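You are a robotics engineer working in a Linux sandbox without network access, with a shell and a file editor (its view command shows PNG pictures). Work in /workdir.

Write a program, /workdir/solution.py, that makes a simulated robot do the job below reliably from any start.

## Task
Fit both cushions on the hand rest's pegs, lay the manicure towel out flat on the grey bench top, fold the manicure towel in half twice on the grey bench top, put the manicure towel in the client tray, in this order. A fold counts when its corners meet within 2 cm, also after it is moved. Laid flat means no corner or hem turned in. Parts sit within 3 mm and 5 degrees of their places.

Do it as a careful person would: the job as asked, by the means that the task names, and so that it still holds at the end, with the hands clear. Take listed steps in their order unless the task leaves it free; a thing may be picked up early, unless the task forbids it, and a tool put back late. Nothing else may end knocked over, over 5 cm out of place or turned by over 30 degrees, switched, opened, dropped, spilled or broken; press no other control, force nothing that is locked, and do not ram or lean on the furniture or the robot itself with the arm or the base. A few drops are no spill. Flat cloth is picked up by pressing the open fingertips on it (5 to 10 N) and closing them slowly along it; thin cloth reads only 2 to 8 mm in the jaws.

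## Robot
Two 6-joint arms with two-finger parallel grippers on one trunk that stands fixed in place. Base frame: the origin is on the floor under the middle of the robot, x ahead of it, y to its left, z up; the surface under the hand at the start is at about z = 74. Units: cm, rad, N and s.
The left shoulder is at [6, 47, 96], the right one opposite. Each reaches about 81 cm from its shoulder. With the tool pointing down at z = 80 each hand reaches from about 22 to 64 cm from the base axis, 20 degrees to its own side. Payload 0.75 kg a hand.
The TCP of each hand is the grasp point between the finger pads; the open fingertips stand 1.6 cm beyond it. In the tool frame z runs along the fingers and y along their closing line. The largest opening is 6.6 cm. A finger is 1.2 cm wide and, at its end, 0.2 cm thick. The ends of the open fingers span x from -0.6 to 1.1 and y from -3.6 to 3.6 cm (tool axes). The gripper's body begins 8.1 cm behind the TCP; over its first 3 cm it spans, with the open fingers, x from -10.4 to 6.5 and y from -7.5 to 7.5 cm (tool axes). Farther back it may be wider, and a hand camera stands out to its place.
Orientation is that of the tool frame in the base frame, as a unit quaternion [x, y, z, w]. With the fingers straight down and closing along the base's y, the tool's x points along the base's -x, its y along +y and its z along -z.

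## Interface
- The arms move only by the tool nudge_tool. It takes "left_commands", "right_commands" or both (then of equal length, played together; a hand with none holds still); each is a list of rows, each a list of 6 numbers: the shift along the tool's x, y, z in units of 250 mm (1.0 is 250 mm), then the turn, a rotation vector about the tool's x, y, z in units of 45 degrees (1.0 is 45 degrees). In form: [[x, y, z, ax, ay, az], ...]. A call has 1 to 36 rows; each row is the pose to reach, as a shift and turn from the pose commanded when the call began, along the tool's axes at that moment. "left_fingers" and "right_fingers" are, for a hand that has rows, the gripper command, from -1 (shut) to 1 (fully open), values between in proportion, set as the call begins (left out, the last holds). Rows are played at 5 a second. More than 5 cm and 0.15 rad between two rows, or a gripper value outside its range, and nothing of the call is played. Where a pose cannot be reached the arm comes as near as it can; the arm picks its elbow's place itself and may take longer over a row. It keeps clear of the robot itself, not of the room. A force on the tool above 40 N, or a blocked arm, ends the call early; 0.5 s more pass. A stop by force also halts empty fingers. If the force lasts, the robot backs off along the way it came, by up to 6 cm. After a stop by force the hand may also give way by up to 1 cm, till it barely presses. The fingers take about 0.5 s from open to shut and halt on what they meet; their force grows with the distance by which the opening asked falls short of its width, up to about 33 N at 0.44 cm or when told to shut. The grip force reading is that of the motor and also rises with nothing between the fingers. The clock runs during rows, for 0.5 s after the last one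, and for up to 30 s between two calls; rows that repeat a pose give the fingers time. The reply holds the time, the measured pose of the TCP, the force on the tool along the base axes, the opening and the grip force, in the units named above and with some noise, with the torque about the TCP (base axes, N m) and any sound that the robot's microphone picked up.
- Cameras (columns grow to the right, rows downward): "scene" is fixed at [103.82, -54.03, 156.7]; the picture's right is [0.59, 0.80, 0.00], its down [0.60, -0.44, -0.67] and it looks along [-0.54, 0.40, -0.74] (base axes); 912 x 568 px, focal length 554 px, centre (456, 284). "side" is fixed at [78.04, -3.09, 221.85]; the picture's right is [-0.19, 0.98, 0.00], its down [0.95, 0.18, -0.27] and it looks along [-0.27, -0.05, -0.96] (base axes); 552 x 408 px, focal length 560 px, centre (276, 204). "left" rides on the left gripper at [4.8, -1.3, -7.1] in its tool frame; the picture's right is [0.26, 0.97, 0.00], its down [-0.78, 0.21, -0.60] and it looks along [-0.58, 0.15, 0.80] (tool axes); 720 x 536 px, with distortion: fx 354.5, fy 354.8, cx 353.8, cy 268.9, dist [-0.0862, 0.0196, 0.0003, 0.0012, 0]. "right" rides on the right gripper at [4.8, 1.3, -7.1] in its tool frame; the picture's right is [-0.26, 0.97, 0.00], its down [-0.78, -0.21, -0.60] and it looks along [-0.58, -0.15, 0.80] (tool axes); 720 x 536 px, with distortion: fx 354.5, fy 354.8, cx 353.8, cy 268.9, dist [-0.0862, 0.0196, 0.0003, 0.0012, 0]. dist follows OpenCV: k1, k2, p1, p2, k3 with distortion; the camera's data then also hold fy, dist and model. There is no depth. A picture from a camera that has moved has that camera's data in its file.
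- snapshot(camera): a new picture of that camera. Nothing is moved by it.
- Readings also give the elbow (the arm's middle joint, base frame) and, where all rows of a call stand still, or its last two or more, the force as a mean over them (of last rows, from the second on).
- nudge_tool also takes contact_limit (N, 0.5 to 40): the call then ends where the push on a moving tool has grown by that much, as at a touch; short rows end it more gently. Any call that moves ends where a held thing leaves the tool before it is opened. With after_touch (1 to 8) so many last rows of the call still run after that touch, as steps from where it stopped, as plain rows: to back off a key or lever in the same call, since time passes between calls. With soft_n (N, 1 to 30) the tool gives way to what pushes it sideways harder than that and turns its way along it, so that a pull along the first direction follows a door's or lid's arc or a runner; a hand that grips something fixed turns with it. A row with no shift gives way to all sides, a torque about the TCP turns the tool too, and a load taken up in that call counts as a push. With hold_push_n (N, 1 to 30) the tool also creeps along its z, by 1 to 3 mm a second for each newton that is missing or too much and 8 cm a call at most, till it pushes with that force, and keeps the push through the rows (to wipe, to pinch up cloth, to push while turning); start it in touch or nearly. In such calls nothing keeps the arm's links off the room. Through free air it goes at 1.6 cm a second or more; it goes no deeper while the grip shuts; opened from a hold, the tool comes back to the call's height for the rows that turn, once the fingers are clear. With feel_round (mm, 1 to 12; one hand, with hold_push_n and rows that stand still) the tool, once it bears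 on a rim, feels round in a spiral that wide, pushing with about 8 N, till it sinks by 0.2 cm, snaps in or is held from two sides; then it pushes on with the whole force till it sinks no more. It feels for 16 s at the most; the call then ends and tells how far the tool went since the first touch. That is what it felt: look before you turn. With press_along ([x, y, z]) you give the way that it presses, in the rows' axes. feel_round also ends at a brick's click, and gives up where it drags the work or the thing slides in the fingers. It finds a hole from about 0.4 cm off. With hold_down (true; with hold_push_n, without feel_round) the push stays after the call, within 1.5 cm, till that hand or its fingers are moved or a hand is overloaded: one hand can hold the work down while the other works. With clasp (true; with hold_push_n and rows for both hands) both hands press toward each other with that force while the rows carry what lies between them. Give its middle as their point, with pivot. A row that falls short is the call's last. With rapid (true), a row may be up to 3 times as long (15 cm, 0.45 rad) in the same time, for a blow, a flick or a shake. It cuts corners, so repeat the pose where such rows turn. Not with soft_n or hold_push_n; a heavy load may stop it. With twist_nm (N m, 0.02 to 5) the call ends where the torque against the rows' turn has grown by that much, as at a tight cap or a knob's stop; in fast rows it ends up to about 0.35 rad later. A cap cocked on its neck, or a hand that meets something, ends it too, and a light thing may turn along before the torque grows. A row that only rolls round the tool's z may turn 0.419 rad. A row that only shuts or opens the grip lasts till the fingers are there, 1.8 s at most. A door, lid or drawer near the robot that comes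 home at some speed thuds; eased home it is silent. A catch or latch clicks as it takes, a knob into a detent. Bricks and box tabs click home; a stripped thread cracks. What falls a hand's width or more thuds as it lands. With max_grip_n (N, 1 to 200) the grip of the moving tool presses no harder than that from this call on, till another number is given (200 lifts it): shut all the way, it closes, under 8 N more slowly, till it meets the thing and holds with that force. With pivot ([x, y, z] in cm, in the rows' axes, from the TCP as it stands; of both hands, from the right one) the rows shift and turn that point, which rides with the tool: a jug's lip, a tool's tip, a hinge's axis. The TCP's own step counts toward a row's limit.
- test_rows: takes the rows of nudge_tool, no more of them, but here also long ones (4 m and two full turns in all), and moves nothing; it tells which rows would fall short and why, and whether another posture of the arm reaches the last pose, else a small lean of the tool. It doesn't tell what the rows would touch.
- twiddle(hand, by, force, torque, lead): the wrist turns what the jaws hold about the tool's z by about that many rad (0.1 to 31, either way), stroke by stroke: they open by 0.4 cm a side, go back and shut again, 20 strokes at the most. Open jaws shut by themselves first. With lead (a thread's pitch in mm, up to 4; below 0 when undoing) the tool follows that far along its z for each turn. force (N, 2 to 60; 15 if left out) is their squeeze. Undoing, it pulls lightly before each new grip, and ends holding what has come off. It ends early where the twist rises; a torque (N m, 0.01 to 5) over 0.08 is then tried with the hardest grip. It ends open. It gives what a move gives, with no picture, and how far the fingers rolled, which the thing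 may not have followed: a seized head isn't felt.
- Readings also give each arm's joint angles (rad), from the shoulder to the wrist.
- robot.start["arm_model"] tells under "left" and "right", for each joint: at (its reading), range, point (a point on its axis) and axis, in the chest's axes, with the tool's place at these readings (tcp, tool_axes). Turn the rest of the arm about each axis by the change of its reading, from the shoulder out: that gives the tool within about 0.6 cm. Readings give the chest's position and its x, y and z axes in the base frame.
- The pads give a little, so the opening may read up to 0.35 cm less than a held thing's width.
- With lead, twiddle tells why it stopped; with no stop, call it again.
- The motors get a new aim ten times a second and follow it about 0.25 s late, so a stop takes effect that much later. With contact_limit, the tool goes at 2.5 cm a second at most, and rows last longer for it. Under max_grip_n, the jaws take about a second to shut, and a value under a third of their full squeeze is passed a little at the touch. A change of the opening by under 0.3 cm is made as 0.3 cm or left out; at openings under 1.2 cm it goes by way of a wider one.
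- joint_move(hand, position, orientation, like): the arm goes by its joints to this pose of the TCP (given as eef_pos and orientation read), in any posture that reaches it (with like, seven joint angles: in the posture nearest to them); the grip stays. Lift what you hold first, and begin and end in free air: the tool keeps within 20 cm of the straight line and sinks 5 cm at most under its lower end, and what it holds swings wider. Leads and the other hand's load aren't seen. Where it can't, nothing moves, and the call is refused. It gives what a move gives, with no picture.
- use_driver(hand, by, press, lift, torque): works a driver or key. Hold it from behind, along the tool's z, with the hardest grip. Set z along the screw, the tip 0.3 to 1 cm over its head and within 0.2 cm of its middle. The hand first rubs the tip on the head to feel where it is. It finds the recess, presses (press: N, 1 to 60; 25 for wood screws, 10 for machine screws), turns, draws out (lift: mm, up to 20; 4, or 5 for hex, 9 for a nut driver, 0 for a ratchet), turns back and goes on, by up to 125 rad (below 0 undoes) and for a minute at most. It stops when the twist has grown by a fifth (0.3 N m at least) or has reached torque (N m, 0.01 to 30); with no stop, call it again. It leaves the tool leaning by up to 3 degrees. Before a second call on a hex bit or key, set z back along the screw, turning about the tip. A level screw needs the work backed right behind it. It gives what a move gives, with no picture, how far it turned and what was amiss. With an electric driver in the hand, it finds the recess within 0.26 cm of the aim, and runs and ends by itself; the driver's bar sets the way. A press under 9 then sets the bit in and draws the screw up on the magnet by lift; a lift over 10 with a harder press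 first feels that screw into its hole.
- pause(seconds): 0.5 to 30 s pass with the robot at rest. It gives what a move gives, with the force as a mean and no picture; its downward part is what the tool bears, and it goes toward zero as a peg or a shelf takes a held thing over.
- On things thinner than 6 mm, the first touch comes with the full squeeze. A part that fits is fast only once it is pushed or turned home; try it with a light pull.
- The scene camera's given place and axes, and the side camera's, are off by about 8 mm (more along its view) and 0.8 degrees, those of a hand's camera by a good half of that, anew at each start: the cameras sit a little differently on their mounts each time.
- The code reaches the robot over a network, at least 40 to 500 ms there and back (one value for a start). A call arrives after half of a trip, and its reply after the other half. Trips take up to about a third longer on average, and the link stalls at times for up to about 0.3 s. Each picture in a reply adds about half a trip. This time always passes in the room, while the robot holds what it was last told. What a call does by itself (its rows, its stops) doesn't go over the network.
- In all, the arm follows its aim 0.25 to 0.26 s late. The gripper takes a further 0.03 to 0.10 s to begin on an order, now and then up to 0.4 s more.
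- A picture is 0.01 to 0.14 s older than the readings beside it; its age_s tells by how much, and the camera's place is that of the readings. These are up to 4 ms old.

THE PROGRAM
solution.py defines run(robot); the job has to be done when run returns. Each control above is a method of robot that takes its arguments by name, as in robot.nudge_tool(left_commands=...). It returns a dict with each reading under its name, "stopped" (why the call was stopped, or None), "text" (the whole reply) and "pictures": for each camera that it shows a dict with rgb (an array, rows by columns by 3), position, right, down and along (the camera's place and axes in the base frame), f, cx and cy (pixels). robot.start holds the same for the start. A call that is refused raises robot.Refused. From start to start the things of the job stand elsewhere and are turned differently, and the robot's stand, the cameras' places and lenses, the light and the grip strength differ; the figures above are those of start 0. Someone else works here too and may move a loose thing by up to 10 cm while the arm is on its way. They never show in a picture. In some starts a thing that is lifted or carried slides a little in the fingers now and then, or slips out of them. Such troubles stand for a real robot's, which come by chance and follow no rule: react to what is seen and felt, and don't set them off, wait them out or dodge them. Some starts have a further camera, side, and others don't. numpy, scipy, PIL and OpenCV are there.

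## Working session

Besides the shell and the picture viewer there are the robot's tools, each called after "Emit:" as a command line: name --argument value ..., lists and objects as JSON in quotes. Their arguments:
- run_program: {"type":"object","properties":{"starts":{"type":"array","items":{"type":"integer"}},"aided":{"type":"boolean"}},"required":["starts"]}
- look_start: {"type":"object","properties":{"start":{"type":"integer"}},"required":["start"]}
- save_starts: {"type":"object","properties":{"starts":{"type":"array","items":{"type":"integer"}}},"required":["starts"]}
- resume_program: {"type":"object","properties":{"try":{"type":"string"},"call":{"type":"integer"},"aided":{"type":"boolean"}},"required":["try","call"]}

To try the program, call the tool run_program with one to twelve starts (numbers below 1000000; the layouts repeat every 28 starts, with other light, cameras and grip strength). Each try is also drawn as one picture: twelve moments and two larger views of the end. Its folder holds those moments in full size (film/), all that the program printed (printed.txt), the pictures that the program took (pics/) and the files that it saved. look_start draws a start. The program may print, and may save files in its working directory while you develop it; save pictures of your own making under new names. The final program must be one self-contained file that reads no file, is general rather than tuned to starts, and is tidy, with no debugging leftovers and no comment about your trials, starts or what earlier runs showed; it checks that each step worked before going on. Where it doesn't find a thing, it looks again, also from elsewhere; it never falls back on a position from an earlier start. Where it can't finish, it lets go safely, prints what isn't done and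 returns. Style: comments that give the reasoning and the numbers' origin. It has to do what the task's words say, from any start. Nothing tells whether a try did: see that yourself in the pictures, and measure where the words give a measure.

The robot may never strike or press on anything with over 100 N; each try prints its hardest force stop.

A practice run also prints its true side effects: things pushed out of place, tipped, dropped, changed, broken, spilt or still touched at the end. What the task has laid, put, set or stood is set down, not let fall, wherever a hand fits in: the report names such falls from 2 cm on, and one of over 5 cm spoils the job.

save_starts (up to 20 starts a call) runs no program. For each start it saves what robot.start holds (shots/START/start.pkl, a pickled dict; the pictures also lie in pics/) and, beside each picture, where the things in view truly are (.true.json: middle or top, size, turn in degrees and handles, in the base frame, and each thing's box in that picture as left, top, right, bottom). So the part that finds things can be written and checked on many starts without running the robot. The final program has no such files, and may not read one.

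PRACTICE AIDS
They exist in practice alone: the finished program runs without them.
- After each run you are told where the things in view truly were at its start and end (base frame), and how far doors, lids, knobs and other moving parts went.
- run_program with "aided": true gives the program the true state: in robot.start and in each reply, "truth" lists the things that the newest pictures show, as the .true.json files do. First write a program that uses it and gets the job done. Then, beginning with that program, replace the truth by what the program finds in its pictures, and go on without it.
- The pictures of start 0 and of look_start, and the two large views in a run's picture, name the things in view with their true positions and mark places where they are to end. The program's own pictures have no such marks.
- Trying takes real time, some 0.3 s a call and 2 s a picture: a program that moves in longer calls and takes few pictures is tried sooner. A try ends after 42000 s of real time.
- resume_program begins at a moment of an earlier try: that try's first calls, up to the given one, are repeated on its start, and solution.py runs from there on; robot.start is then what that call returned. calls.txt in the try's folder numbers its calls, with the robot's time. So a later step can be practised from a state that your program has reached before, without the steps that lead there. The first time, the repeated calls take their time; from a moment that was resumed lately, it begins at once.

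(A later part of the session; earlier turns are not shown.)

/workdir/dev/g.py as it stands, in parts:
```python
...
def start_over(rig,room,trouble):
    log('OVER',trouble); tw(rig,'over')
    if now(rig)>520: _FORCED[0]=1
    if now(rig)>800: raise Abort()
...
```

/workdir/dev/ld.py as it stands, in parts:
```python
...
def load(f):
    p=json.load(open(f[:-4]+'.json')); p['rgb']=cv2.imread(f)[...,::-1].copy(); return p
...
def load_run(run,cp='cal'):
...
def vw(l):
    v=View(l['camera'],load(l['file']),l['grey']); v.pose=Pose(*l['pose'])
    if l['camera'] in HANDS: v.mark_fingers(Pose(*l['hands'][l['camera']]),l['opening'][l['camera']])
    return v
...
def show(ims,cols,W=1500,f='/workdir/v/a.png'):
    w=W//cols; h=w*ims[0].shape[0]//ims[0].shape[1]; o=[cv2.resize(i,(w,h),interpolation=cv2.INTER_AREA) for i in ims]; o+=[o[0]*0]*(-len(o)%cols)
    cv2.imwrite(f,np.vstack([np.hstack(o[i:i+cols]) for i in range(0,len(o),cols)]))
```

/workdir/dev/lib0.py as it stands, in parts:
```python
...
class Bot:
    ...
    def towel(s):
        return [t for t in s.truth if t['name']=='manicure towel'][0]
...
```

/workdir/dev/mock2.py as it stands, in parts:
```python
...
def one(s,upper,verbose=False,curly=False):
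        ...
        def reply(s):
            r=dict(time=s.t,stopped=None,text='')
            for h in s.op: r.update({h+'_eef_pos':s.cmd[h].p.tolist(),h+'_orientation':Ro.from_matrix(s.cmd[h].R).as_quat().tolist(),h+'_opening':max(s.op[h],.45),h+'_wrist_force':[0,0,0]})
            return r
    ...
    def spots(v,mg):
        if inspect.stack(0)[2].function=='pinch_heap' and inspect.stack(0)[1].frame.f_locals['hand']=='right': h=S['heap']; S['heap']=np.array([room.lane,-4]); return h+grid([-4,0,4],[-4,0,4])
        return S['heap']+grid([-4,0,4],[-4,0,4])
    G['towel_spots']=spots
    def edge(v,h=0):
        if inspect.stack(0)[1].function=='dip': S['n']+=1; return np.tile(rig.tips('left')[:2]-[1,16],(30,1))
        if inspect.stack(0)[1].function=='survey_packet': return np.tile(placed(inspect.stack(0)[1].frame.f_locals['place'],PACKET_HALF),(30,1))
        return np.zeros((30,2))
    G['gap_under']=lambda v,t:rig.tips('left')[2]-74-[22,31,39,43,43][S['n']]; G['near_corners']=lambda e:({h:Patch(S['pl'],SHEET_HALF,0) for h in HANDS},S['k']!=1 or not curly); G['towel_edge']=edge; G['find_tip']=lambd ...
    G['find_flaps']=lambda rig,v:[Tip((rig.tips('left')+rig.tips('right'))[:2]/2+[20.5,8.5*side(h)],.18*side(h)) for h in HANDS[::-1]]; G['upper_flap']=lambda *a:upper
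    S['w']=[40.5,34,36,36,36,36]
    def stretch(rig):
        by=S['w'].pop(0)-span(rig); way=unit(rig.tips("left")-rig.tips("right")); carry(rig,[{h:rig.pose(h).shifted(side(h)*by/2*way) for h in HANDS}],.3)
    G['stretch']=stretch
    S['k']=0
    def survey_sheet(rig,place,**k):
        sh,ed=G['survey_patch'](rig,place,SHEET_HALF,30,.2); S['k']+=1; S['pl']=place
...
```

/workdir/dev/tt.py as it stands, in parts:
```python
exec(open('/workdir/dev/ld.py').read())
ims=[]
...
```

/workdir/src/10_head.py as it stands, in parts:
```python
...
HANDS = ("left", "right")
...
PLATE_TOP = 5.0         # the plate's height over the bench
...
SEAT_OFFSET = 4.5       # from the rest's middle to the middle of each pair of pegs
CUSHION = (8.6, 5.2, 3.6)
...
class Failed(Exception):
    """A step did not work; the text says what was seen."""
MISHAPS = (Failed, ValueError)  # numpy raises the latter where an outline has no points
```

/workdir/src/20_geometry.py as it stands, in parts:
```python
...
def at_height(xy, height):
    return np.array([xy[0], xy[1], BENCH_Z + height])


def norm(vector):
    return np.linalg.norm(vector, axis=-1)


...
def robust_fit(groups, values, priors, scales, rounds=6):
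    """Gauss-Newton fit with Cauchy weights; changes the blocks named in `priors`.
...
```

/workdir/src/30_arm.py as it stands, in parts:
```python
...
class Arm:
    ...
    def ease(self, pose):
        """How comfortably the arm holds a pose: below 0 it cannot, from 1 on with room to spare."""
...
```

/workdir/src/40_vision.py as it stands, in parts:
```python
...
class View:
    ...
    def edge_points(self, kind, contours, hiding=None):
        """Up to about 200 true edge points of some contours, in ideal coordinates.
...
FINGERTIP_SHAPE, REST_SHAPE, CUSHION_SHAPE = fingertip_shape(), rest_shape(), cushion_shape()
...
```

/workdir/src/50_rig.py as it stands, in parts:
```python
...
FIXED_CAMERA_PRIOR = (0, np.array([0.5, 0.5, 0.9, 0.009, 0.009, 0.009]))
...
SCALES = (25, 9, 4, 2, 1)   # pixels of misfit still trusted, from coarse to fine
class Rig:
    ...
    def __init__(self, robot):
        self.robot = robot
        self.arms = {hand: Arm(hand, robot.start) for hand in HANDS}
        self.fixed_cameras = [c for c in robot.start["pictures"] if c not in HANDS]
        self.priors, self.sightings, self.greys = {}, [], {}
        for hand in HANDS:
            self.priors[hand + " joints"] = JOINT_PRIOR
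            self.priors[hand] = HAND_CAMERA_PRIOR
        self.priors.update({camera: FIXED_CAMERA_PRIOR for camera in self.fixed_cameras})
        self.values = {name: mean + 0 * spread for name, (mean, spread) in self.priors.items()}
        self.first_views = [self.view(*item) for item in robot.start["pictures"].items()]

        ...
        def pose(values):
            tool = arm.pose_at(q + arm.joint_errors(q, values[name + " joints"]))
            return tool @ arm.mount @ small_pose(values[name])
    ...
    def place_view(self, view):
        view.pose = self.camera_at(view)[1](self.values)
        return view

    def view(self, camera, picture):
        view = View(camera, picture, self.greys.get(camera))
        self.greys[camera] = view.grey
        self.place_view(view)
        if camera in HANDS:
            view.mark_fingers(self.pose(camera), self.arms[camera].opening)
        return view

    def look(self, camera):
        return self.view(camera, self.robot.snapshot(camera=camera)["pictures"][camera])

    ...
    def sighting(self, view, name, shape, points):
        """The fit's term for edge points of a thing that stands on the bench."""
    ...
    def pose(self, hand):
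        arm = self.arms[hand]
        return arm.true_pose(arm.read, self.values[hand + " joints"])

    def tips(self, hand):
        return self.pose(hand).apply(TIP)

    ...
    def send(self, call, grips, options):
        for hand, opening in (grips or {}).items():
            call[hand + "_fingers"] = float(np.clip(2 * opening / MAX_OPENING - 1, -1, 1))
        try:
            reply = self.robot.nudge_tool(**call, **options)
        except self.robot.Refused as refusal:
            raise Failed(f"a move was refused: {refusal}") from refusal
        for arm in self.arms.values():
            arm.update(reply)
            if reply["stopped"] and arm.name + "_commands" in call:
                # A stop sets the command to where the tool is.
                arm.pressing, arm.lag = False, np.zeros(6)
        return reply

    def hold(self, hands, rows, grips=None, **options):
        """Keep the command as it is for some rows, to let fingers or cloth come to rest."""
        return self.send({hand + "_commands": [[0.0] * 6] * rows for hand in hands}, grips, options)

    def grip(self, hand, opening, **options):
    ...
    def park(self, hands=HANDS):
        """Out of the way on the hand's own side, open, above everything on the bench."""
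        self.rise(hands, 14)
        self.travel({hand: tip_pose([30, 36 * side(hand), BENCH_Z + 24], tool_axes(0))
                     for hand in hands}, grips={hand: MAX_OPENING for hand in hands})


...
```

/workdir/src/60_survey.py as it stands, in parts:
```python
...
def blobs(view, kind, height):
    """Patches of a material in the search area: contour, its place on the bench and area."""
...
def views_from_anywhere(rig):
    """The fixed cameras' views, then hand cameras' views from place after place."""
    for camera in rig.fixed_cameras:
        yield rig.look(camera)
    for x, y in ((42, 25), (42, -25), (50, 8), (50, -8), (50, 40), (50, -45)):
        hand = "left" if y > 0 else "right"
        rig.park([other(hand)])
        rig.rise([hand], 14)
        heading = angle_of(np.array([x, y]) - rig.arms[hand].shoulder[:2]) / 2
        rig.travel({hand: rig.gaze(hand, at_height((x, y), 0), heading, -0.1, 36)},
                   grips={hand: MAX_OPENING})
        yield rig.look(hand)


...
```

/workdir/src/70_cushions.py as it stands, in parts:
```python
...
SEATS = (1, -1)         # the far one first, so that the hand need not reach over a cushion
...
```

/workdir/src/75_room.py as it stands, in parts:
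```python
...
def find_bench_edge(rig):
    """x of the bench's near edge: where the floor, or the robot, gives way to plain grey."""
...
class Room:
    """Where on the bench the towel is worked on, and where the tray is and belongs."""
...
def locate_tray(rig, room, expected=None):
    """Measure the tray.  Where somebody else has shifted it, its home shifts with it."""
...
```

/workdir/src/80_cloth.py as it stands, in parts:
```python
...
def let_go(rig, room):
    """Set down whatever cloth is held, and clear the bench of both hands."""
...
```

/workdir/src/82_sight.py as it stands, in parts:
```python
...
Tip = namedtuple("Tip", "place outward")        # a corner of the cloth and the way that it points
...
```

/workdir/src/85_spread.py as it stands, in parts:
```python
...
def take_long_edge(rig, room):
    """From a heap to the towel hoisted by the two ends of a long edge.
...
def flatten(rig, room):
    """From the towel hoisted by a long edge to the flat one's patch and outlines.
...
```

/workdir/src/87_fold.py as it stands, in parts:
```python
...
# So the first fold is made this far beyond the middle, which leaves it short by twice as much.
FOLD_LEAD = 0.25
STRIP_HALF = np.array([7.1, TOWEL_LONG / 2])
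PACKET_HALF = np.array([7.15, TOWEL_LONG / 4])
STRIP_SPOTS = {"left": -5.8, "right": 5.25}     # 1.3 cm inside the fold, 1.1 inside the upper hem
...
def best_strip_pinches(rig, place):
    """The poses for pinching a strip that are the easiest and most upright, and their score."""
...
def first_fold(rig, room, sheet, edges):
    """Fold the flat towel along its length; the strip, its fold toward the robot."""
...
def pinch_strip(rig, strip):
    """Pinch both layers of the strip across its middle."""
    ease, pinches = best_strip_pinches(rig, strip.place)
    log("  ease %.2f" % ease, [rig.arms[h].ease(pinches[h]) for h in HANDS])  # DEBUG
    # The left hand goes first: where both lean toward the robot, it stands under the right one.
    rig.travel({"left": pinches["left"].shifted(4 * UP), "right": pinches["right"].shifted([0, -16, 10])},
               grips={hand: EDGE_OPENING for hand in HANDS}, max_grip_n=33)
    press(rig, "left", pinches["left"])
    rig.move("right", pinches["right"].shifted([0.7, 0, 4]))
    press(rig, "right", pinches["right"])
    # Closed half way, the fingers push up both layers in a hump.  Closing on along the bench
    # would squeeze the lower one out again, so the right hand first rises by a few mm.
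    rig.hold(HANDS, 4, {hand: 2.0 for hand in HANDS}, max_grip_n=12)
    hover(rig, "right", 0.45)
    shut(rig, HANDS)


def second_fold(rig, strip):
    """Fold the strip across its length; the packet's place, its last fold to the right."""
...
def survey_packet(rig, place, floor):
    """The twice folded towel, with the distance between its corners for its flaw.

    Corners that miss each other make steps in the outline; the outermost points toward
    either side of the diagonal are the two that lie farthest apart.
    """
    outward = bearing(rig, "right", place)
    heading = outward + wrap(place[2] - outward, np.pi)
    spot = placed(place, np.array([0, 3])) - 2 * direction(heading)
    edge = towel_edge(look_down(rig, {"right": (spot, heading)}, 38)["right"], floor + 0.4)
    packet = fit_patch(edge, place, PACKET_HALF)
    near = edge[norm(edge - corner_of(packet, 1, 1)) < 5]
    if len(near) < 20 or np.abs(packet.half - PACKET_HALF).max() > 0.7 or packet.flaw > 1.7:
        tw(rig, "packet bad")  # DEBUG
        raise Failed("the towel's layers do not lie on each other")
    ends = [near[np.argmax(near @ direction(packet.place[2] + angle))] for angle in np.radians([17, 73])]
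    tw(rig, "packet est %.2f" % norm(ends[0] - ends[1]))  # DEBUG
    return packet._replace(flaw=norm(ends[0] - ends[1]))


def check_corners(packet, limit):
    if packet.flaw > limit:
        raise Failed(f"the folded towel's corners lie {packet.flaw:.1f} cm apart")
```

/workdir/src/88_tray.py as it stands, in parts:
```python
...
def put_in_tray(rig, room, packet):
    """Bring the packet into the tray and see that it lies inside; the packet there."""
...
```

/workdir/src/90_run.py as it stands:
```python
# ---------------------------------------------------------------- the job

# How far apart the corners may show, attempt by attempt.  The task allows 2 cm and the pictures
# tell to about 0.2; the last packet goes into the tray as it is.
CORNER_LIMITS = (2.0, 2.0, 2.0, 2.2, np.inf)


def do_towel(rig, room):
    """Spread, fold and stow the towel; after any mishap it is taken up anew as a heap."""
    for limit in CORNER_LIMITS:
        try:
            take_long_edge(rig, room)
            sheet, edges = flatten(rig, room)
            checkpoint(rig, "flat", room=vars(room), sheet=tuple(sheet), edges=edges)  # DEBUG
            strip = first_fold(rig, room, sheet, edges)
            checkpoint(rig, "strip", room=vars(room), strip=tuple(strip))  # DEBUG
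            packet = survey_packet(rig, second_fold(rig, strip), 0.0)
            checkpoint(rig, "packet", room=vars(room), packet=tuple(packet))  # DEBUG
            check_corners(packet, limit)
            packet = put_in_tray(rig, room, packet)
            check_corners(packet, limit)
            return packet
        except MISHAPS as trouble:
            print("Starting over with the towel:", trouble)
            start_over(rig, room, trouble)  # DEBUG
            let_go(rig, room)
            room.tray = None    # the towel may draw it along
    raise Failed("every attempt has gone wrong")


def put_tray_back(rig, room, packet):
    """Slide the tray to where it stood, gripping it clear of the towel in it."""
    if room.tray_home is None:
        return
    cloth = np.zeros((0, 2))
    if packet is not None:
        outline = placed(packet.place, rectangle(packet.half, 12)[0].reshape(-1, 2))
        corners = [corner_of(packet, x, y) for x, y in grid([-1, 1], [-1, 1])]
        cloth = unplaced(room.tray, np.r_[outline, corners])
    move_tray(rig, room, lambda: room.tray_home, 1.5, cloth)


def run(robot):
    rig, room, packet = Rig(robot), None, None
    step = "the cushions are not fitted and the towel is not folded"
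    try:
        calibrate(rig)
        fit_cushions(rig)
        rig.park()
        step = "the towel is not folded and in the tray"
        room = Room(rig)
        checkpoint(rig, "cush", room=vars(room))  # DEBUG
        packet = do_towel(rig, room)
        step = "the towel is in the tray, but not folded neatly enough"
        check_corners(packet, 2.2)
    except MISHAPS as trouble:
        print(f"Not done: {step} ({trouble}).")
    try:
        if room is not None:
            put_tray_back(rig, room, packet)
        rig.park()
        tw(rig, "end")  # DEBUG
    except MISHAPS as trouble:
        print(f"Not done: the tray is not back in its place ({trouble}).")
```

```bash
cd /workdir; cp -r src old/src_090
cat >> src/70_cushions.py <<'EOF'
def check_fixed_camera(rig, view):
    """Fit a fixed camera anew, to the seated cushions, if it shows them over 1.2 cm off.

    Glare on the brass can have misled its fit to the rest; the cushions are matt.
    """
    name, middle, height = view.camera, rig.values["rest"][:2], PLATE_TOP + CUSHION[2] / 2
    contours = [contour for contour, points, area in blobs(view, "cushion", height)
                if norm(points.mean(0) - middle) < 20 and area > 18]
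    points = view.edge_points("cushion", contours)
    if len(points) < 30:
        return
    both = np.concatenate([CUSHION_SHAPE[0] + [seat * SEAT_OFFSET, 0, PLATE_TOP] for seat in SEATS])
    term = rig.sighting(view, "rest", [both], points)

    def offset(values):
        return np.percentile(np.abs(term[1](values, 4)), 75) * norm(view.pose.p - at_height(middle, height)) / 355
    refitted = {**rig.values, name: np.zeros(6)}
    robust_fit([term], refitted, {name: FIXED_CAMERA_PRIOR}, SCALES)
    log("fixed camera", name, len(points), "%.2f %.2f" % (offset(rig.values), offset(refitted)))  # DEBUG
    if offset(rig.values) > max(1.2, 2 * offset(refitted)):
        rig.values[name] = refitted[name]


EOF
python3 - <<'EOF'
import re
def sub(f,a,b):
    s=open(f).read(); assert a in s,(f,a); open(f,'w').write(s.replace(a,b))
sub('src/50_rig.py','''        self.robot = robot
''','''        self.robot = robot
        self.time, self.deadline = 0.0, np.inf  # on the robot's clock
''')
sub('src/50_rig.py','''                arm.pressing, arm.lag = False, np.zeros(6)
        return reply
''','''                arm.pressing, arm.lag = False, np.zeros(6)
        self.time = reply["time"]
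        if self.time > self.deadline:
            self.deadline = np.inf  # what follows is letting go and tidying up
            raise Failed("it has taken too long")
        return reply
''')
s=open('src/90_run.py').read()
i=s.index('def put_tray_back')
head='''# ---------------------------------------------------------------- the job

TIME_LIMIT = 1100       # s on the robot's clock, at which the towel is given up
ATTEMPT_TIME = 600      # s that the way from a heap into the tray takes if nothing goes wrong
CORNER_GAP = 2.0        # given


def note_tray(rig, room):
    """Note where the tray belongs before the towel can catch on it."""
    try:
        locate_tray(rig, room)
    except MISHAPS as trouble:
        print("The tray is looked for again once the towel is lifted:", trouble)


def time_to_redo(rig):
    return rig.time + ATTEMPT_TIME < TIME_LIMIT


def attempt_towel(rig, room):
    """Spread, fold and stow the towel.  With no time to redo it, an uneven packet is stowed too."""
    take_long_edge(rig, room)
    sheet, edges = flatten(rig, room)
    strip = first_fold(rig, room, sheet, edges)
    packet = survey_packet(rig, second_fold(rig, strip), 0.0)
    print(f"Folded twice; the corners show {packet.flaw:.1f} cm apart.")
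    if time_to_redo(rig):
        check_corners(packet)
    packet = put_in_tray(rig, room, packet)
    print(f"In the tray; the corners show {packet.flaw:.1f} cm apart.")
    if time_to_redo(rig):
        check_corners(packet)
    return packet


def do_towel(rig, room):
    """The towel's whole way; after any mishap it is taken up anew as a heap."""
    note_tray(rig, room)
    for _ in range(8):
        room.tray = None    # the towel may draw it along
        rig.deadline = TIME_LIMIT
        try:
            return attempt_towel(rig, room)
        except MISHAPS as trouble:
            print("A mishap with the towel:", trouble)
            start_over(rig, room, trouble)  # DEBUG
        finally:
            rig.deadline = np.inf
        room.tray = None
        let_go(rig, room)
        if not time_to_redo(rig):
            break
    raise Failed("every attempt has gone wrong")


'''
s=head+s[i:]
s=s.replace('check_corners(packet, 2.2)','check_corners(packet)')
s=s.replace('''        room = Room(rig)
''','''        for camera in rig.fixed_cameras:
            check_fixed_camera(rig, rig.look(camera))
        room = Room(rig)
''')
open('src/90_run.py','w').write(s)
sub('src/87_fold.py','''def check_corners(packet, limit):
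    if packet.flaw > limit:''','''def check_corners(packet):
    if packet.flaw > CORNER_GAP:''')
sub('src/90_run.py','CORNER_GAP = 2.0        # given\n','')
sub('src/87_fold.py','FOLD_LEAD = 0.25\n','FOLD_LEAD = 0.25\nCORNER_GAP = 2.0    # given\n')
sub('src/87_fold.py','''    either side of the diagonal are the two that lie farthest apart.
''','''    either side of the diagonal are the two that lie farthest apart.  That is good to about
    0.6 cm, and a corner that lies short under the others does not show.
''')
sub('dev/mock2.py','''    G['gap_under']=''','''    def ttip(views,room_): S['n']+=1; return Tip(np.array([room.lane-1,rig.tips('left')[1]-16]),-np.pi/2)
    G['trailing_tip']=ttip; G['TIME_LIMIT']=1e9
    G['gap_under']=''')
EOF
cat > dev/fc.py <<'EOF'
exec(open('/workdir/dev/ld.py').read())
def log(*a): print('   ',*a,end='')
for run in sys.argv[1:]:
    try:
        rig,L=load_run(run,'cush'); n=pickle.load(open(f'{run}/cp_cush.pkl','rb'))['n']
        key=[k for k in ('n','call') if k in L[0]][0]
        l=[l for l in L if l['camera']=='scene' and l[key]<=n][-1]
        v=vw(l); rig.place_view(v); print(run[-14:],end=''); check_fixed_camera(rig,v); 
        def vs(rig,v=v): yield v
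        views_from_anywhere=vs; rig.place_view(v); print('  edge',find_bench_edge(rig),'expected %.1f'%(rig.values['rest'][0]-25))
    except Exception as e: print(run,'ERR',repr(e))
EOF
ls -d runs/08[679]_* | xargs -P 8 -n 3 timeout 60 python3 dev/fc.py &
(for a in 0l 4 19l 1c 14 6; do timeout 90 python3 dev/mock2.py $a > /tmp/m_$a.txt 2>&1 & done; wait; tail -n 20 /tmp/m_*.txt); wait
```

```text
ns/086_start56    fixed camera scene 78 0.22 0.10  edge 33.5 expected 34.4
runs/086_start57 ERR FileNotFoundError(2, 'No such file or directory')
runs/086_start58 ERR FileNotFoundError(2, 'No such file or directory')
ns/086_start60    fixed camera scene 173 0.16 0.10  edge 28.0 expected 28.8
ns/086_start63    fixed camera scene 192 0.51 0.23  edge 21.25 expected 20.2
ns/086_start64    fixed camera scene 70 0.55 0.09  edge 25.5 expected 25.6
ns/087_start57    fixed camera scene 112 0.51 0.49  edge 24.25 expected 24.6
ns/087_start58    fixed camera scene 158 0.09 0.06  edge 28.75 expected 30.1
ns/087_start63    fixed camera scene 190 0.52 0.26  edge 21.25 expected 20.3
ns/087_start73    fixed camera scene 197 0.15 0.09  edge 30.25 expected 30.9
ns/087_start74    fixed camera scene 130 0.62 0.58  edge 28.75 expected 29.6
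ns/087_start75    fixed camera scene 110 0.22 0.11  edge 23.75 expected 24.5
ns/089_start62    fixed camera scene 89 0.25 0.19  edge 29.0 expected 29.4
ns/089_start65    fixed camera scene 81 0.18 0.10  edge 21.5 expected 20.2
ns/089_start67    fixed camera scene 93 0.24 0.11  edge 24.0 expected 25.2
ns/087_start76    fixed camera scene 180 0.17 0.07  edge 24.75 expected 25.8
ns/087_start77    fixed camera scene 83 0.20 0.16  edge 29.0 expected 30.3
ns/087_start78    fixed camera scene 100 0.11 0.11  edge 23.25 expected 24.1
ns/087_start70    fixed camera scene 160 0.24 0.22  edge 20.0 expected 15.3
ns/087_start71    fixed camera scene 132 0.24 0.10runs/087_start71 ERR Failed("the bench's edge is not to be seen")
ns/087_start72    fixed camera scene 122 0.77 0.78  edge 24.25 expected 25.1
ns/089_start69    fixed camera scene 191 0.11 0.09  edge 29.25 expected 30.4
ns/089_start76    fixed camera scene 180 0.21 0.06  edge 24.5 expected 25.5
ns/089_start78    fixed camera scene 100 0.14 0.13  edge 23.0 expected 24.1
ns/089_start79    fixed camera scene 79 0.20 0.14  edge 24.25 expected 25.0
ns/089_start83    fixed camera scene 189 4.76 0.39  edge 23.5 expected 24.9
==> /tmp/m_0l.txt <==
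  strip at [34.8 -4.1] ease 0.13 lean 15
Folded twice; the corners show 0.0 cm apart.
In the tray; the corners show 0.0 cm apart.
0 left x0 34 yb -10 ok sim 594 calls 292 cpu 3
     -0.15 ease left bear<rock<press
     0.06 hands press<pinch_strip<second_fold
     -0.17 ease right lay<second_fold<attempt_towel

==> /tmp/m_14.txt <==
  strip at [33.8 -4. ] ease 0.19 lean 15
Folded twice; the corners show 0.0 cm apart.
In the tray; the corners show 0.0 cm apart.
14 right x0 14 yb -5 ok sim 569 calls 280 cpu 3
     0.06 rest left lay_sheet<flatten<attempt_towel
     0.06 hands press<pinch_strip<second_fold

==> /tmp/m_19l.txt <==
  strip at [32.6 -5.3] ease 0.07 lean 5
Folded twice; the corners show 0.0 cm apart.
In the tray; the corners show 0.0 cm apart.
19 left x0 24 yb -10 ok sim 603 calls 295 cpu 3
     -0.14 hands press<pinch_strip<second_fold

==> /tmp/m_1c.txt <==
Folded twice; the corners show 0.0 cm apart.
In the tray; the corners show 0.0 cm apart.
1 right x0 24 yb -15 ok sim 824 calls 419 cpu 4
     0.00 no uncurl left 45 <genexpr><flatten<attempt_towel
     -0.56 ease left bear<rock<press
     -0.10 ease left settle<press<pinch_strip
     -0.28 ease left press<pinch_strip<second_fold
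     -0.55 ease left bear<press<pinch_strip
     -0.16 ease right settle<press<pinch_strip
     -0.28 ease right press<pinch_strip<second_fold
     -0.53 ease right bear<press<pinch_strip
     -0.59 ease right bear<rock<press
     -0.37 ease left pinch_strip<second_fold<attempt_towel
     -0.44 ease right pinch_strip<second_fold<attempt_towel
     -0.44 ease right bear<relieve<hover
     -0.24 ease right hover<pinch_strip<second_fold
     -0.37 ease left shut<pinch_strip<second_fold
     -0.24 ease right shut<pinch_strip<second_fold
     -0.13 ease left lift_fold<second_fold<attempt_towel
     -0.15 ease right lift_fold<second_fold<attempt_towel

==> /tmp/m_4.txt <==
  strip at [33.4 -4.5] ease 0.19 lean 10
Folded twice; the corners show 0.0 cm apart.
In the tray; the corners show 0.0 cm apart.
4 right x0 29 yb -20 ok sim 628 calls 307 cpu 4
     0.28 rest left lay<shake_out<lay_away
     0.57 rest left release<lay_away<flatten
     0.66 rest left bear<rock<press
     -0.03 hands press<pinch_strip<second_fold
     -0.13 ease right release<put_in_tray<attempt_towel

==> /tmp/m_6.txt <==
  strip at [34.2 -4. ] ease 0.19 lean 15
Folded twice; the corners show 0.0 cm apart.
In the tray; the corners show 0.0 cm apart.
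6 right x0 29 yb -5 ok sim 618 calls 309 cpu 3
     0.06 hands press<pinch_strip<second_fold
```

```bash
cd /workdir; sed -i 's/^TIME_LIMIT = 1100 /TIME_LIMIT = 1200 /' src/90_run.py
cat > f.sh <<'EOF'
#!/bin/bash
cd /workdir; cat src/[1-9]*.py | grep -v "# DEBUG" > solution.py; python3 -m py_compile solution.py
EOF
chmod +x f.sh; ./f.sh; wc -l solution.py
python3 - <<'EOF'
import ast,builtins,re,symtable
s=open('/workdir/solution.py').read(); G={}; exec(s,G)
def walk(t):
    for y in t.get_symbols():
        if y.is_global() and y.is_referenced() and y.get_name() not in G and not hasattr(builtins,y.get_name()): print('UNDEFINED',t.get_name(),y.get_name())
    for c in t.get_children(): walk(c)
walk(symtable.symtable(s,'s','exec'))
for n in G:
    if not n.startswith('__') and len(re.findall(r'\b'+n+r'\b',s))<2: print('unused',n)
for c in ast.walk(ast.parse(s)):
    if isinstance(c,ast.ClassDef):
        for f in c.body:
            if isinstance(f,ast.FunctionDef) and not f.name.startswith('__') and len(re.findall(r'\b'+f.name+r'\b',s))<2: print('unused method',f.name)
    if isinstance(c,ast.FunctionDef):
        st={n.id for n in ast.walk(c) if isinstance(n,ast.Name) and isinstance(n.ctx,ast.Store)}|{a.arg for a in c.args.args}
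        ld={n.id for n in ast.walk(c) if isinstance(n,ast.Name) and isinstance(n.ctx,ast.Load)}
        if st-ld-{'_','self'}: print('unused local',c.name,st-ld-{'_','self'})
print('longest',max(map(len,s.splitlines())))
EOF
grep -n -i -E "truth|debug|open\(|pickle|start [0-9]|trial|robot\.n" solution.py; tail -50 solution.py
sed 's#^src=.*#src=open("/workdir/solution.py").read()#' dev/mock2.py > /tmp/mock3.py; (timeout 60 python3 /tmp/mock3.py 1 & timeout 60 python3 /tmp/mock3.py 7l & timeout 60 python3 dev/mock2.py 3 & wait); head -3 runs/089_start76/calls.txt | cut -c1-200; grep -n '"time"\|\.time' dev/h.py dev/f.py | head
```

```text
2440 solution.py
UNDEFINED top radius
UNDEFINED top count
UNDEFINED top k
unused run
unused local pinch_strip {'ease'}
unused local misfit {'scale'}
unused local misfit {'scale'}
longest 114
594:            reply = self.robot.nudge_tool(**call, **options)
    for _ in range(8):
        room.tray = None    # the towel may draw it along
        rig.deadline = TIME_LIMIT
        try:
            return attempt_towel(rig, room)
        except MISHAPS as trouble:
            print("A mishap with the towel:", trouble)
        finally:
            rig.deadline = np.inf
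        room.tray = None
        let_go(rig, room)
        if not time_to_redo(rig):
            break
    raise Failed("every attempt has gone wrong")


def put_tray_back(rig, room, packet):
    """Slide the tray to where it stood, gripping it clear of the towel in it."""
    if room.tray_home is None:
        return
    cloth = np.zeros((0, 2))
    if packet is not None:
        outline = placed(packet.place, rectangle(packet.half, 12)[0].reshape(-1, 2))
        corners = [corner_of(packet, x, y) for x, y in grid([-1, 1], [-1, 1])]
        cloth = unplaced(room.tray, np.r_[outline, corners])
    move_tray(rig, room, lambda: room.tray_home, 1.5, cloth)


def run(robot):
    rig, room, packet = Rig(robot), None, None
    step = "the cushions are not fitted and the towel is not folded"
    try:
        calibrate(rig)
        fit_cushions(rig)
        rig.park()
        step = "the towel is not folded and in the tray"
        for camera in rig.fixed_cameras:
            check_fixed_camera(rig, rig.look(camera))
        room = Room(rig)
        packet = do_towel(rig, room)
        step = "the towel is in the tray, but not folded neatly enough"
        check_corners(packet)
    except MISHAPS as trouble:
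        print(f"Not done: {step} ({trouble}).")
    try:
        if room is not None:
            put_tray_back(rig, room, packet)
        rig.park()
    except MISHAPS as trouble:
        print(f"Not done: the tray is not back in its place ({trouble}).")
Folded twice; the corners show 0.0 cm apart.
In the tray; the corners show 0.0 cm apart.
1 right x0 24 yb -15 ok sim 612 calls 295 cpu 3
     -0.08 ease left settle<press<pinch_strip
     -0.29 ease left press<pinch_strip<second_fold
     -0.55 ease left bear<press<pinch_strip
     -0.56 ease left bear<rock<press
     -0.16 ease right settle<press<pinch_strip
     -0.28 ease right press<pinch_strip<second_fold
     -0.53 ease right bear<press<pinch_strip
     -0.59 ease right bear<rock<press
     -0.37 ease left pinch_strip<second_fold<attempt_towel
     -0.44 ease right pinch_strip<second_fold<attempt_towel
     -0.44 ease right bear<relieve<hover
     -0.24 ease right hover<pinch_strip<second_fold
     -0.37 ease left shut<pinch_strip<second_fold
     -0.24 ease right shut<pinch_strip<second_fold
     -0.13 ease left lift_fold<second_fold<attempt_towel
     -0.15 ease right lift_fold<second_fold<attempt_towel
  strip at [30.2 -5.5] ease -0.16 lean -10
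Folded twice; the corners show 0.0 cm apart.
In the tray; the corners show 0.0 cm apart.
3 right x0 24 yb -15 ok sim 610 calls 295 cpu 3
     -0.09 ease left settle<press<pinch_strip
     -0.29 ease left press<pinch_strip<second_fold
     -0.55 ease left bear<press<pinch_strip
     -0.57 ease left bear<rock<press
     -0.16 ease right settle<press<pinch_strip
     -0.28 ease right press<pinch_strip<second_fold
     -0.53 ease right bear<press<pinch_strip
     -0.59 ease right bear<rock<press
     -0.38 ease left pinch_strip<second_fold<attempt_towel
     -0.44 ease right pinch_strip<second_fold<attempt_towel
     -0.44 ease right bear<relieve<hover
     -0.24 ease right hover<pinch_strip<second_fold
     -0.38 ease left shut<pinch_strip<second_fold
     -0.24 ease right shut<pinch_strip<second_fold
     -0.14 ease left lift_fold<second_fold<attempt_towel
     -0.15 ease right lift_fold<second_fold<attempt_towel
Folded twice; the corners show 0.0 cm apart.
In the tray; the corners show 0.0 cm apart.
7 left x0 19 yb -10 ok sim 644 calls 314 cpu 3
     0.65 rest left settle<press<pinch
     0.56 rest left press<pinch<pinch_tip
     0.42 rest left bear<press<pinch
     0.16 rest left bear<rock<press
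     0.42 rest left shut<pinch<pinch_tip
     0.42 rest left bear<relieve<pinch
     -0.14 hands press<pinch_strip<second_fold
1 2.3 s nudge_tool
2 4.0 s nudge_tool
3 4.1 s snapshot
dev/h.py:11:            s.n+=1; w=time.time(); r=f(**a); s.last=r; s.t=r.get('time',s.__dict__.get('t',0)); print(s.n,k,'%.1f %.1f'%(s.t,time.time()-w),file=_TIMES,flush=True)
dev/h.py:65:_T0=time.time()
dev/h.py:66:def clock(rig,tag=''): log('clock',tag,'wall %.0f sim %.0f n %d'%(time.time()-_T0,getattr(rig.robot,'__dict__').get('t',0),rig.robot.n))
dev/f.py:5:    head='%s n%d t%.0f w%.0f jaws %.2f %.2f'%(tag,rig.robot.n,rig.robot.__dict__.get('t',0),time.time()-_T0,*[rig.arms[h].opening for h in HANDS])
```

```bash
cd /workdir; python3 - <<'EOF'
def sub(f,a,b):
    s=open(f).read(); assert a in s,(f,a); open(f,'w').write(s.replace(a,b))
sub('src/87_fold.py','''    ease, pinches = best_strip_pinches(rig, strip.place)
    log("  ease %.2f" % ease, [rig.arms[h].ease(pinches[h]) for h in HANDS])  # DEBUG
''','''    pinches = best_strip_pinches(rig, strip.place)[1]
''')
sub('src/90_run.py','''once the towel is lifted:", trouble)
''','''once the towel is lifted:", trouble)
    rig.park()
''')
EOF
./f.sh; timeout 60 python3 /tmp/mock3.py 19l | head -5
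for r in 087_start57 087_start78 089_start78 089_start79; do echo $r; grep -E "strip at|  ease|Starting over|packet est" runs/$r/printed.txt | cut -c1-110 | head -8; done; grep -E "^(end|drawn)" runs/089_start*/printed.txt | cut -c1-90; nproc; uptime
```

```text
Folded twice; the corners show 0.0 cm apart.
In the tray; the corners show 0.0 cm apart.
19 left x0 24 yb -10 ok sim 604 calls 296 cpu 3
     -0.14 hands press<pinch_strip<second_fold
087_start57
087_start78
089_start78
089_start79
Starting over with the towel: the towel's tip is not where it should be
Starting over with the towel: the towel's tip is not where it should be
2
 11:44:00 up 1 day, 20:53,  0 users,  load average: 1.07, 0.41, 0.15
```

```bash
cd /workdir; grep -H -E "strip at" runs/0[6-8]*/printed.txt | cut -c6-110 | tail -30; for r in 089_start78 089_start79; do echo $r; tail -n 6 runs/$r/printed.txt | cut -c1-150; done; grep -H -E "^packet est" runs/08*/printed.txt | cut -c6-90 | tail -20; ls -d --full-time runs/089_start*/calls.txt -l | cut -c30-; for f in runs/089_start*/calls.txt; do tail -n 1 $f; done
```

```text
089_start78
   [490] left hand out of reach, approached as far as the arm can
089_start79
Starting over with the towel: the towel's tip is not where it should be
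Starting over with the towel: the towel's tip is not where it should be
   [511] STOP stopped in row 1 (right hand): the held thing left the tool; the commanded pose is now the measured one
0 1970-01-01 00:00:00.000000000 +0000 runs/089_start62/calls.txt
6 1970-01-01 00:00:00.000000000 +0000 runs/089_start65/calls.txt
3 1970-01-01 00:00:00.000000000 +0000 runs/089_start67/calls.txt
4 1970-01-01 00:00:00.000000000 +0000 runs/089_start69/calls.txt
8 1970-01-01 00:00:00.000000000 +0000 runs/089_start76/calls.txt
6 1970-01-01 00:00:00.000000000 +0000 runs/089_start78/calls.txt
0 1970-01-01 00:00:00.000000000 +0000 runs/089_start79/calls.txt
2 1970-01-01 00:00:00.000000000 +0000 runs/089_start83/calls.txt
527 983.6 s snapshot
506 945.0 s snapshot
561 938.3 s snapshot
515 833.0 s snapshot
651 987.1 s snapshot
553 898.0 s snapshot
590 948.1 s snapshot
370 703.1 s snapshot
```

```bash
cd /workdir; ls runs/089_start78; for s in 78 79 67 76 65; do echo == $s; f=$(ls runs/089_start$s/*.txt | grep -v -E "calls|printed|times" | head -1); grep -h -E "strip at|  ease|packet est|start over|^ *(end|drawn|strip|clock)|  shut \('left', 'right'\)" $f | cut -c1-140 | tail -9; done
```

```text
calls.txt
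cp_M.pkl
cp_cush.pkl
cp_diag.pkl
cp_flat.pkl
cp_packet.pkl
cp_rough0.pkl
cp_rough1.pkl
cp_rough2.pkl
cp_rough3.pkl
cp_strip.pkl
film
film.png
log.txt
looks.pkl
pics
printed.txt
solution.py
times.txt
== 78
  strip at [30.2  -6.04] ease -0.45 lean -10
  shut ('left', 'right') [0.26, 0.26]
strip n455 t730 w3543 jaws 6.54 6.54 | (44.4 13.5 0.2) (44.0 -24.8 0.2) (43.8 -25.7 0.1) (43.7 12.8 0.1) open 0.51 top 1.4 D 0.99 0.93 38.30
  ease -0.38 [np.float64(-0.2822552975643204), np.float64(-0.0888761391941055)]
  shut ('left', 'right') [0.38, 0.7]
packet est 1.82 n520 t842 w4194 jaws 6.54 6.59 | (44.4 -2.9 0.7) (43.6 -3.6 0.5) (43.4 -2.5 0.6) (42.8 -2.2 0.9) open 0.27 top 2.3 D 1.76 1.
drawn n533 t868 w4279 jaws 6.54 2.50 | (52.0 -42.6 1.2) (50.7 -42.6 1.0) (50.9 -42.4 1.3) (50.3 -42.6 1.3) open 0.27 top 2.8 D 1.70 0.41 1.3
packet est 0.88 n537 t872 w4289 jaws 6.54 6.59 | (52.0 -42.6 1.2) (50.7 -42.6 1.0) (50.9 -42.4 1.3) (50.3 -42.6 1.3) open 0.27 top 2.8 D 1.7
end n553 t898 w4356 jaws 6.54 6.59 | (41.1 -34.2 1.2) (40.3 -35.0 1.0) (40.3 -34.8 1.3) (39.9 -35.3 1.4) open 0.27 top 2.8 D 1.64 0.36 1.15 
== 79
  strip at [31.   -5.72] ease -0.42 lean -10
  shut ('left', 'right') [0.23, 0.26]
strip n489 t781 w3963 jaws 6.60 6.60 | (44.1 -25.6 0.1) (42.8 13.5 0.6) (42.7 13.7 0.8) (44.3 -25.2 0.1) open 0.51 top 1.3 D 0.45 0.30 39.12
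  ease -0.74 [np.float64(-0.38056070689436766), np.float64(-0.1893824697337236)]
  shut ('left', 'right') [0.34, 0.57]
packet est 2.47 n545 t874 w4425 jaws 6.55 6.55 | (42.6 -2.1 0.3) (41.8 -2.1 1.1) (44.0 -3.0 0.7) (43.0 -3.2 0.2) open 0.28 top 2.0 D 1.17 2.
drawn n559 t902 w4513 jaws 6.55 2.47 | (50.8 -42.2 0.8) (50.0 -42.6 1.6) (52.1 -43.1 1.9) (50.6 -42.3 0.6) open 0.27 top 2.5 D 0.30 2.18 1.2
packet est 2.22 n563 t907 w4519 jaws 6.55 6.58 | (50.8 -42.2 0.8) (50.0 -42.6 1.6) (52.1 -43.1 1.9) (50.6 -42.3 0.6) open 0.27 top 2.5 D 0.3
end n590 t948 w4617 jaws 6.55 6.58 | (35.9 -35.0 0.8) (35.8 -35.8 1.6) (37.3 -34.1 1.1) (36.0 -35.2 0.6) open 0.27 top 2.5 D 0.30 2.32 1.14 
== 67
  strip at [34.2 -4. ] ease 0.19 lean 15
  shut ('left', 'right') [0.26, 0.26]
strip n463 t770 w3736 jaws 6.60 6.60 | (46.4 15.7 1.7) (47.0 -22.2 2.0) (47.4 -23.4 0.6) (47.1 15.9 0.1) open 0.51 top 2.0 D 1.76 1.89 37.91
  ease 0.14 [np.float64(0.4399939502704726), np.float64(0.35051898386655744)]
  shut ('left', 'right') [0.29, 0.4]
packet est 1.70 n526 t878 w4311 jaws 6.58 6.53 | (45.7 0.4 2.0) (45.8 -0.2 0.1) (45.7 1.1 0.1) (45.4 1.6 0.4) open 0.27 top 2.3 D 2.02 1.30 
drawn n540 t904 w4392 jaws 6.58 2.53 | (51.1 -32.1 2.2) (50.5 -31.6 0.5) (50.9 -31.3 0.6) (50.5 -31.2 1.0) open 0.27 top 2.5 D 1.62 0.51 1.8
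packet est 1.16 n544 t910 w4400 jaws 6.58 6.58 | (51.1 -32.1 2.2) (50.5 -31.6 0.5) (50.9 -31.3 0.6) (50.5 -31.2 1.0) open 0.27 top 2.5 D 1.6
end n561 t938 w4476 jaws 6.58 6.58 | (33.9 -27.6 2.2) (33.3 -27.9 0.5) (33.1 -27.5 0.6) (32.8 -27.8 0.9) open 0.26 top 2.4 D 1.71 0.46 1.83 
== 76
  shut ('left', 'right') [0.23, 0.23]
strip n421 t616 w3247 jaws 6.53 6.53 | (45.9 -24.4 0.1) (44.9 13.9 0.3) (44.6 14.5 0.1) (45.8 -24.7 0.1) open 0.51 top 1.2 D 0.32 0.70 38.31
  ease -0.08 [np.float64(-0.08237750415913722), np.float64(0.017728888365097922)]
  shut ('left', 'right') [0.66, 0.36]
packet est 1.45 n483 t712 w3748 jaws 6.53 6.60 | (43.7 -3.2 0.1) (44.0 -2.5 0.5) (43.5 -1.4 0.2) (43.0 -1.4 0.1) open 0.26 top 2.3 D 1.93 1.
drawn n496 t734 w3826 jaws 6.53 2.51 | (49.7 -37.0 0.5) (50.7 -37.4 1.0) (50.2 -36.7 0.7) (49.7 -36.7 0.7) open 0.27 top 2.4 D 0.36 0.91 1.1
packet est 2.01 n500 t738 w3833 jaws 6.53 6.60 | (49.7 -37.0 0.5) (50.7 -37.4 1.0) (50.2 -36.7 0.7) (49.7 -36.7 0.7) open 0.27 top 2.4 D 0.3
  eased 42.59
  eased 32.39
== 65
  eased 38.53
  shut ('left', 'right') [0.25, 0.25]
  eased 36.21
  shut ('left', 'right') [0.34, 1.1]
  eased 37.29
  shut ('left', 'right') [0.25, 0.74]
  eased 38.19
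  shut ('left', 'right') [0.25, 0.25]
  eased 36.67
```

```bash
cd /workdir; sed -i 's/^TIME_LIMIT = 1200 /TIME_LIMIT = 1400 /; s/^ATTEMPT_TIME = 600 /ATTEMPT_TIME = 650 /' src/90_run.py; ./f.sh; grep -n -E "^(TIME_LIMIT|ATTEMPT_TIME)" solution.py; cp solution.py old/solution_batch1.py
```

```text
2356:TIME_LIMIT = 1400       # s on the robot's clock, at which the towel is given up
2357:ATTEMPT_TIME = 650      # s that the way from a heap into the tray takes if nothing goes wrong
```

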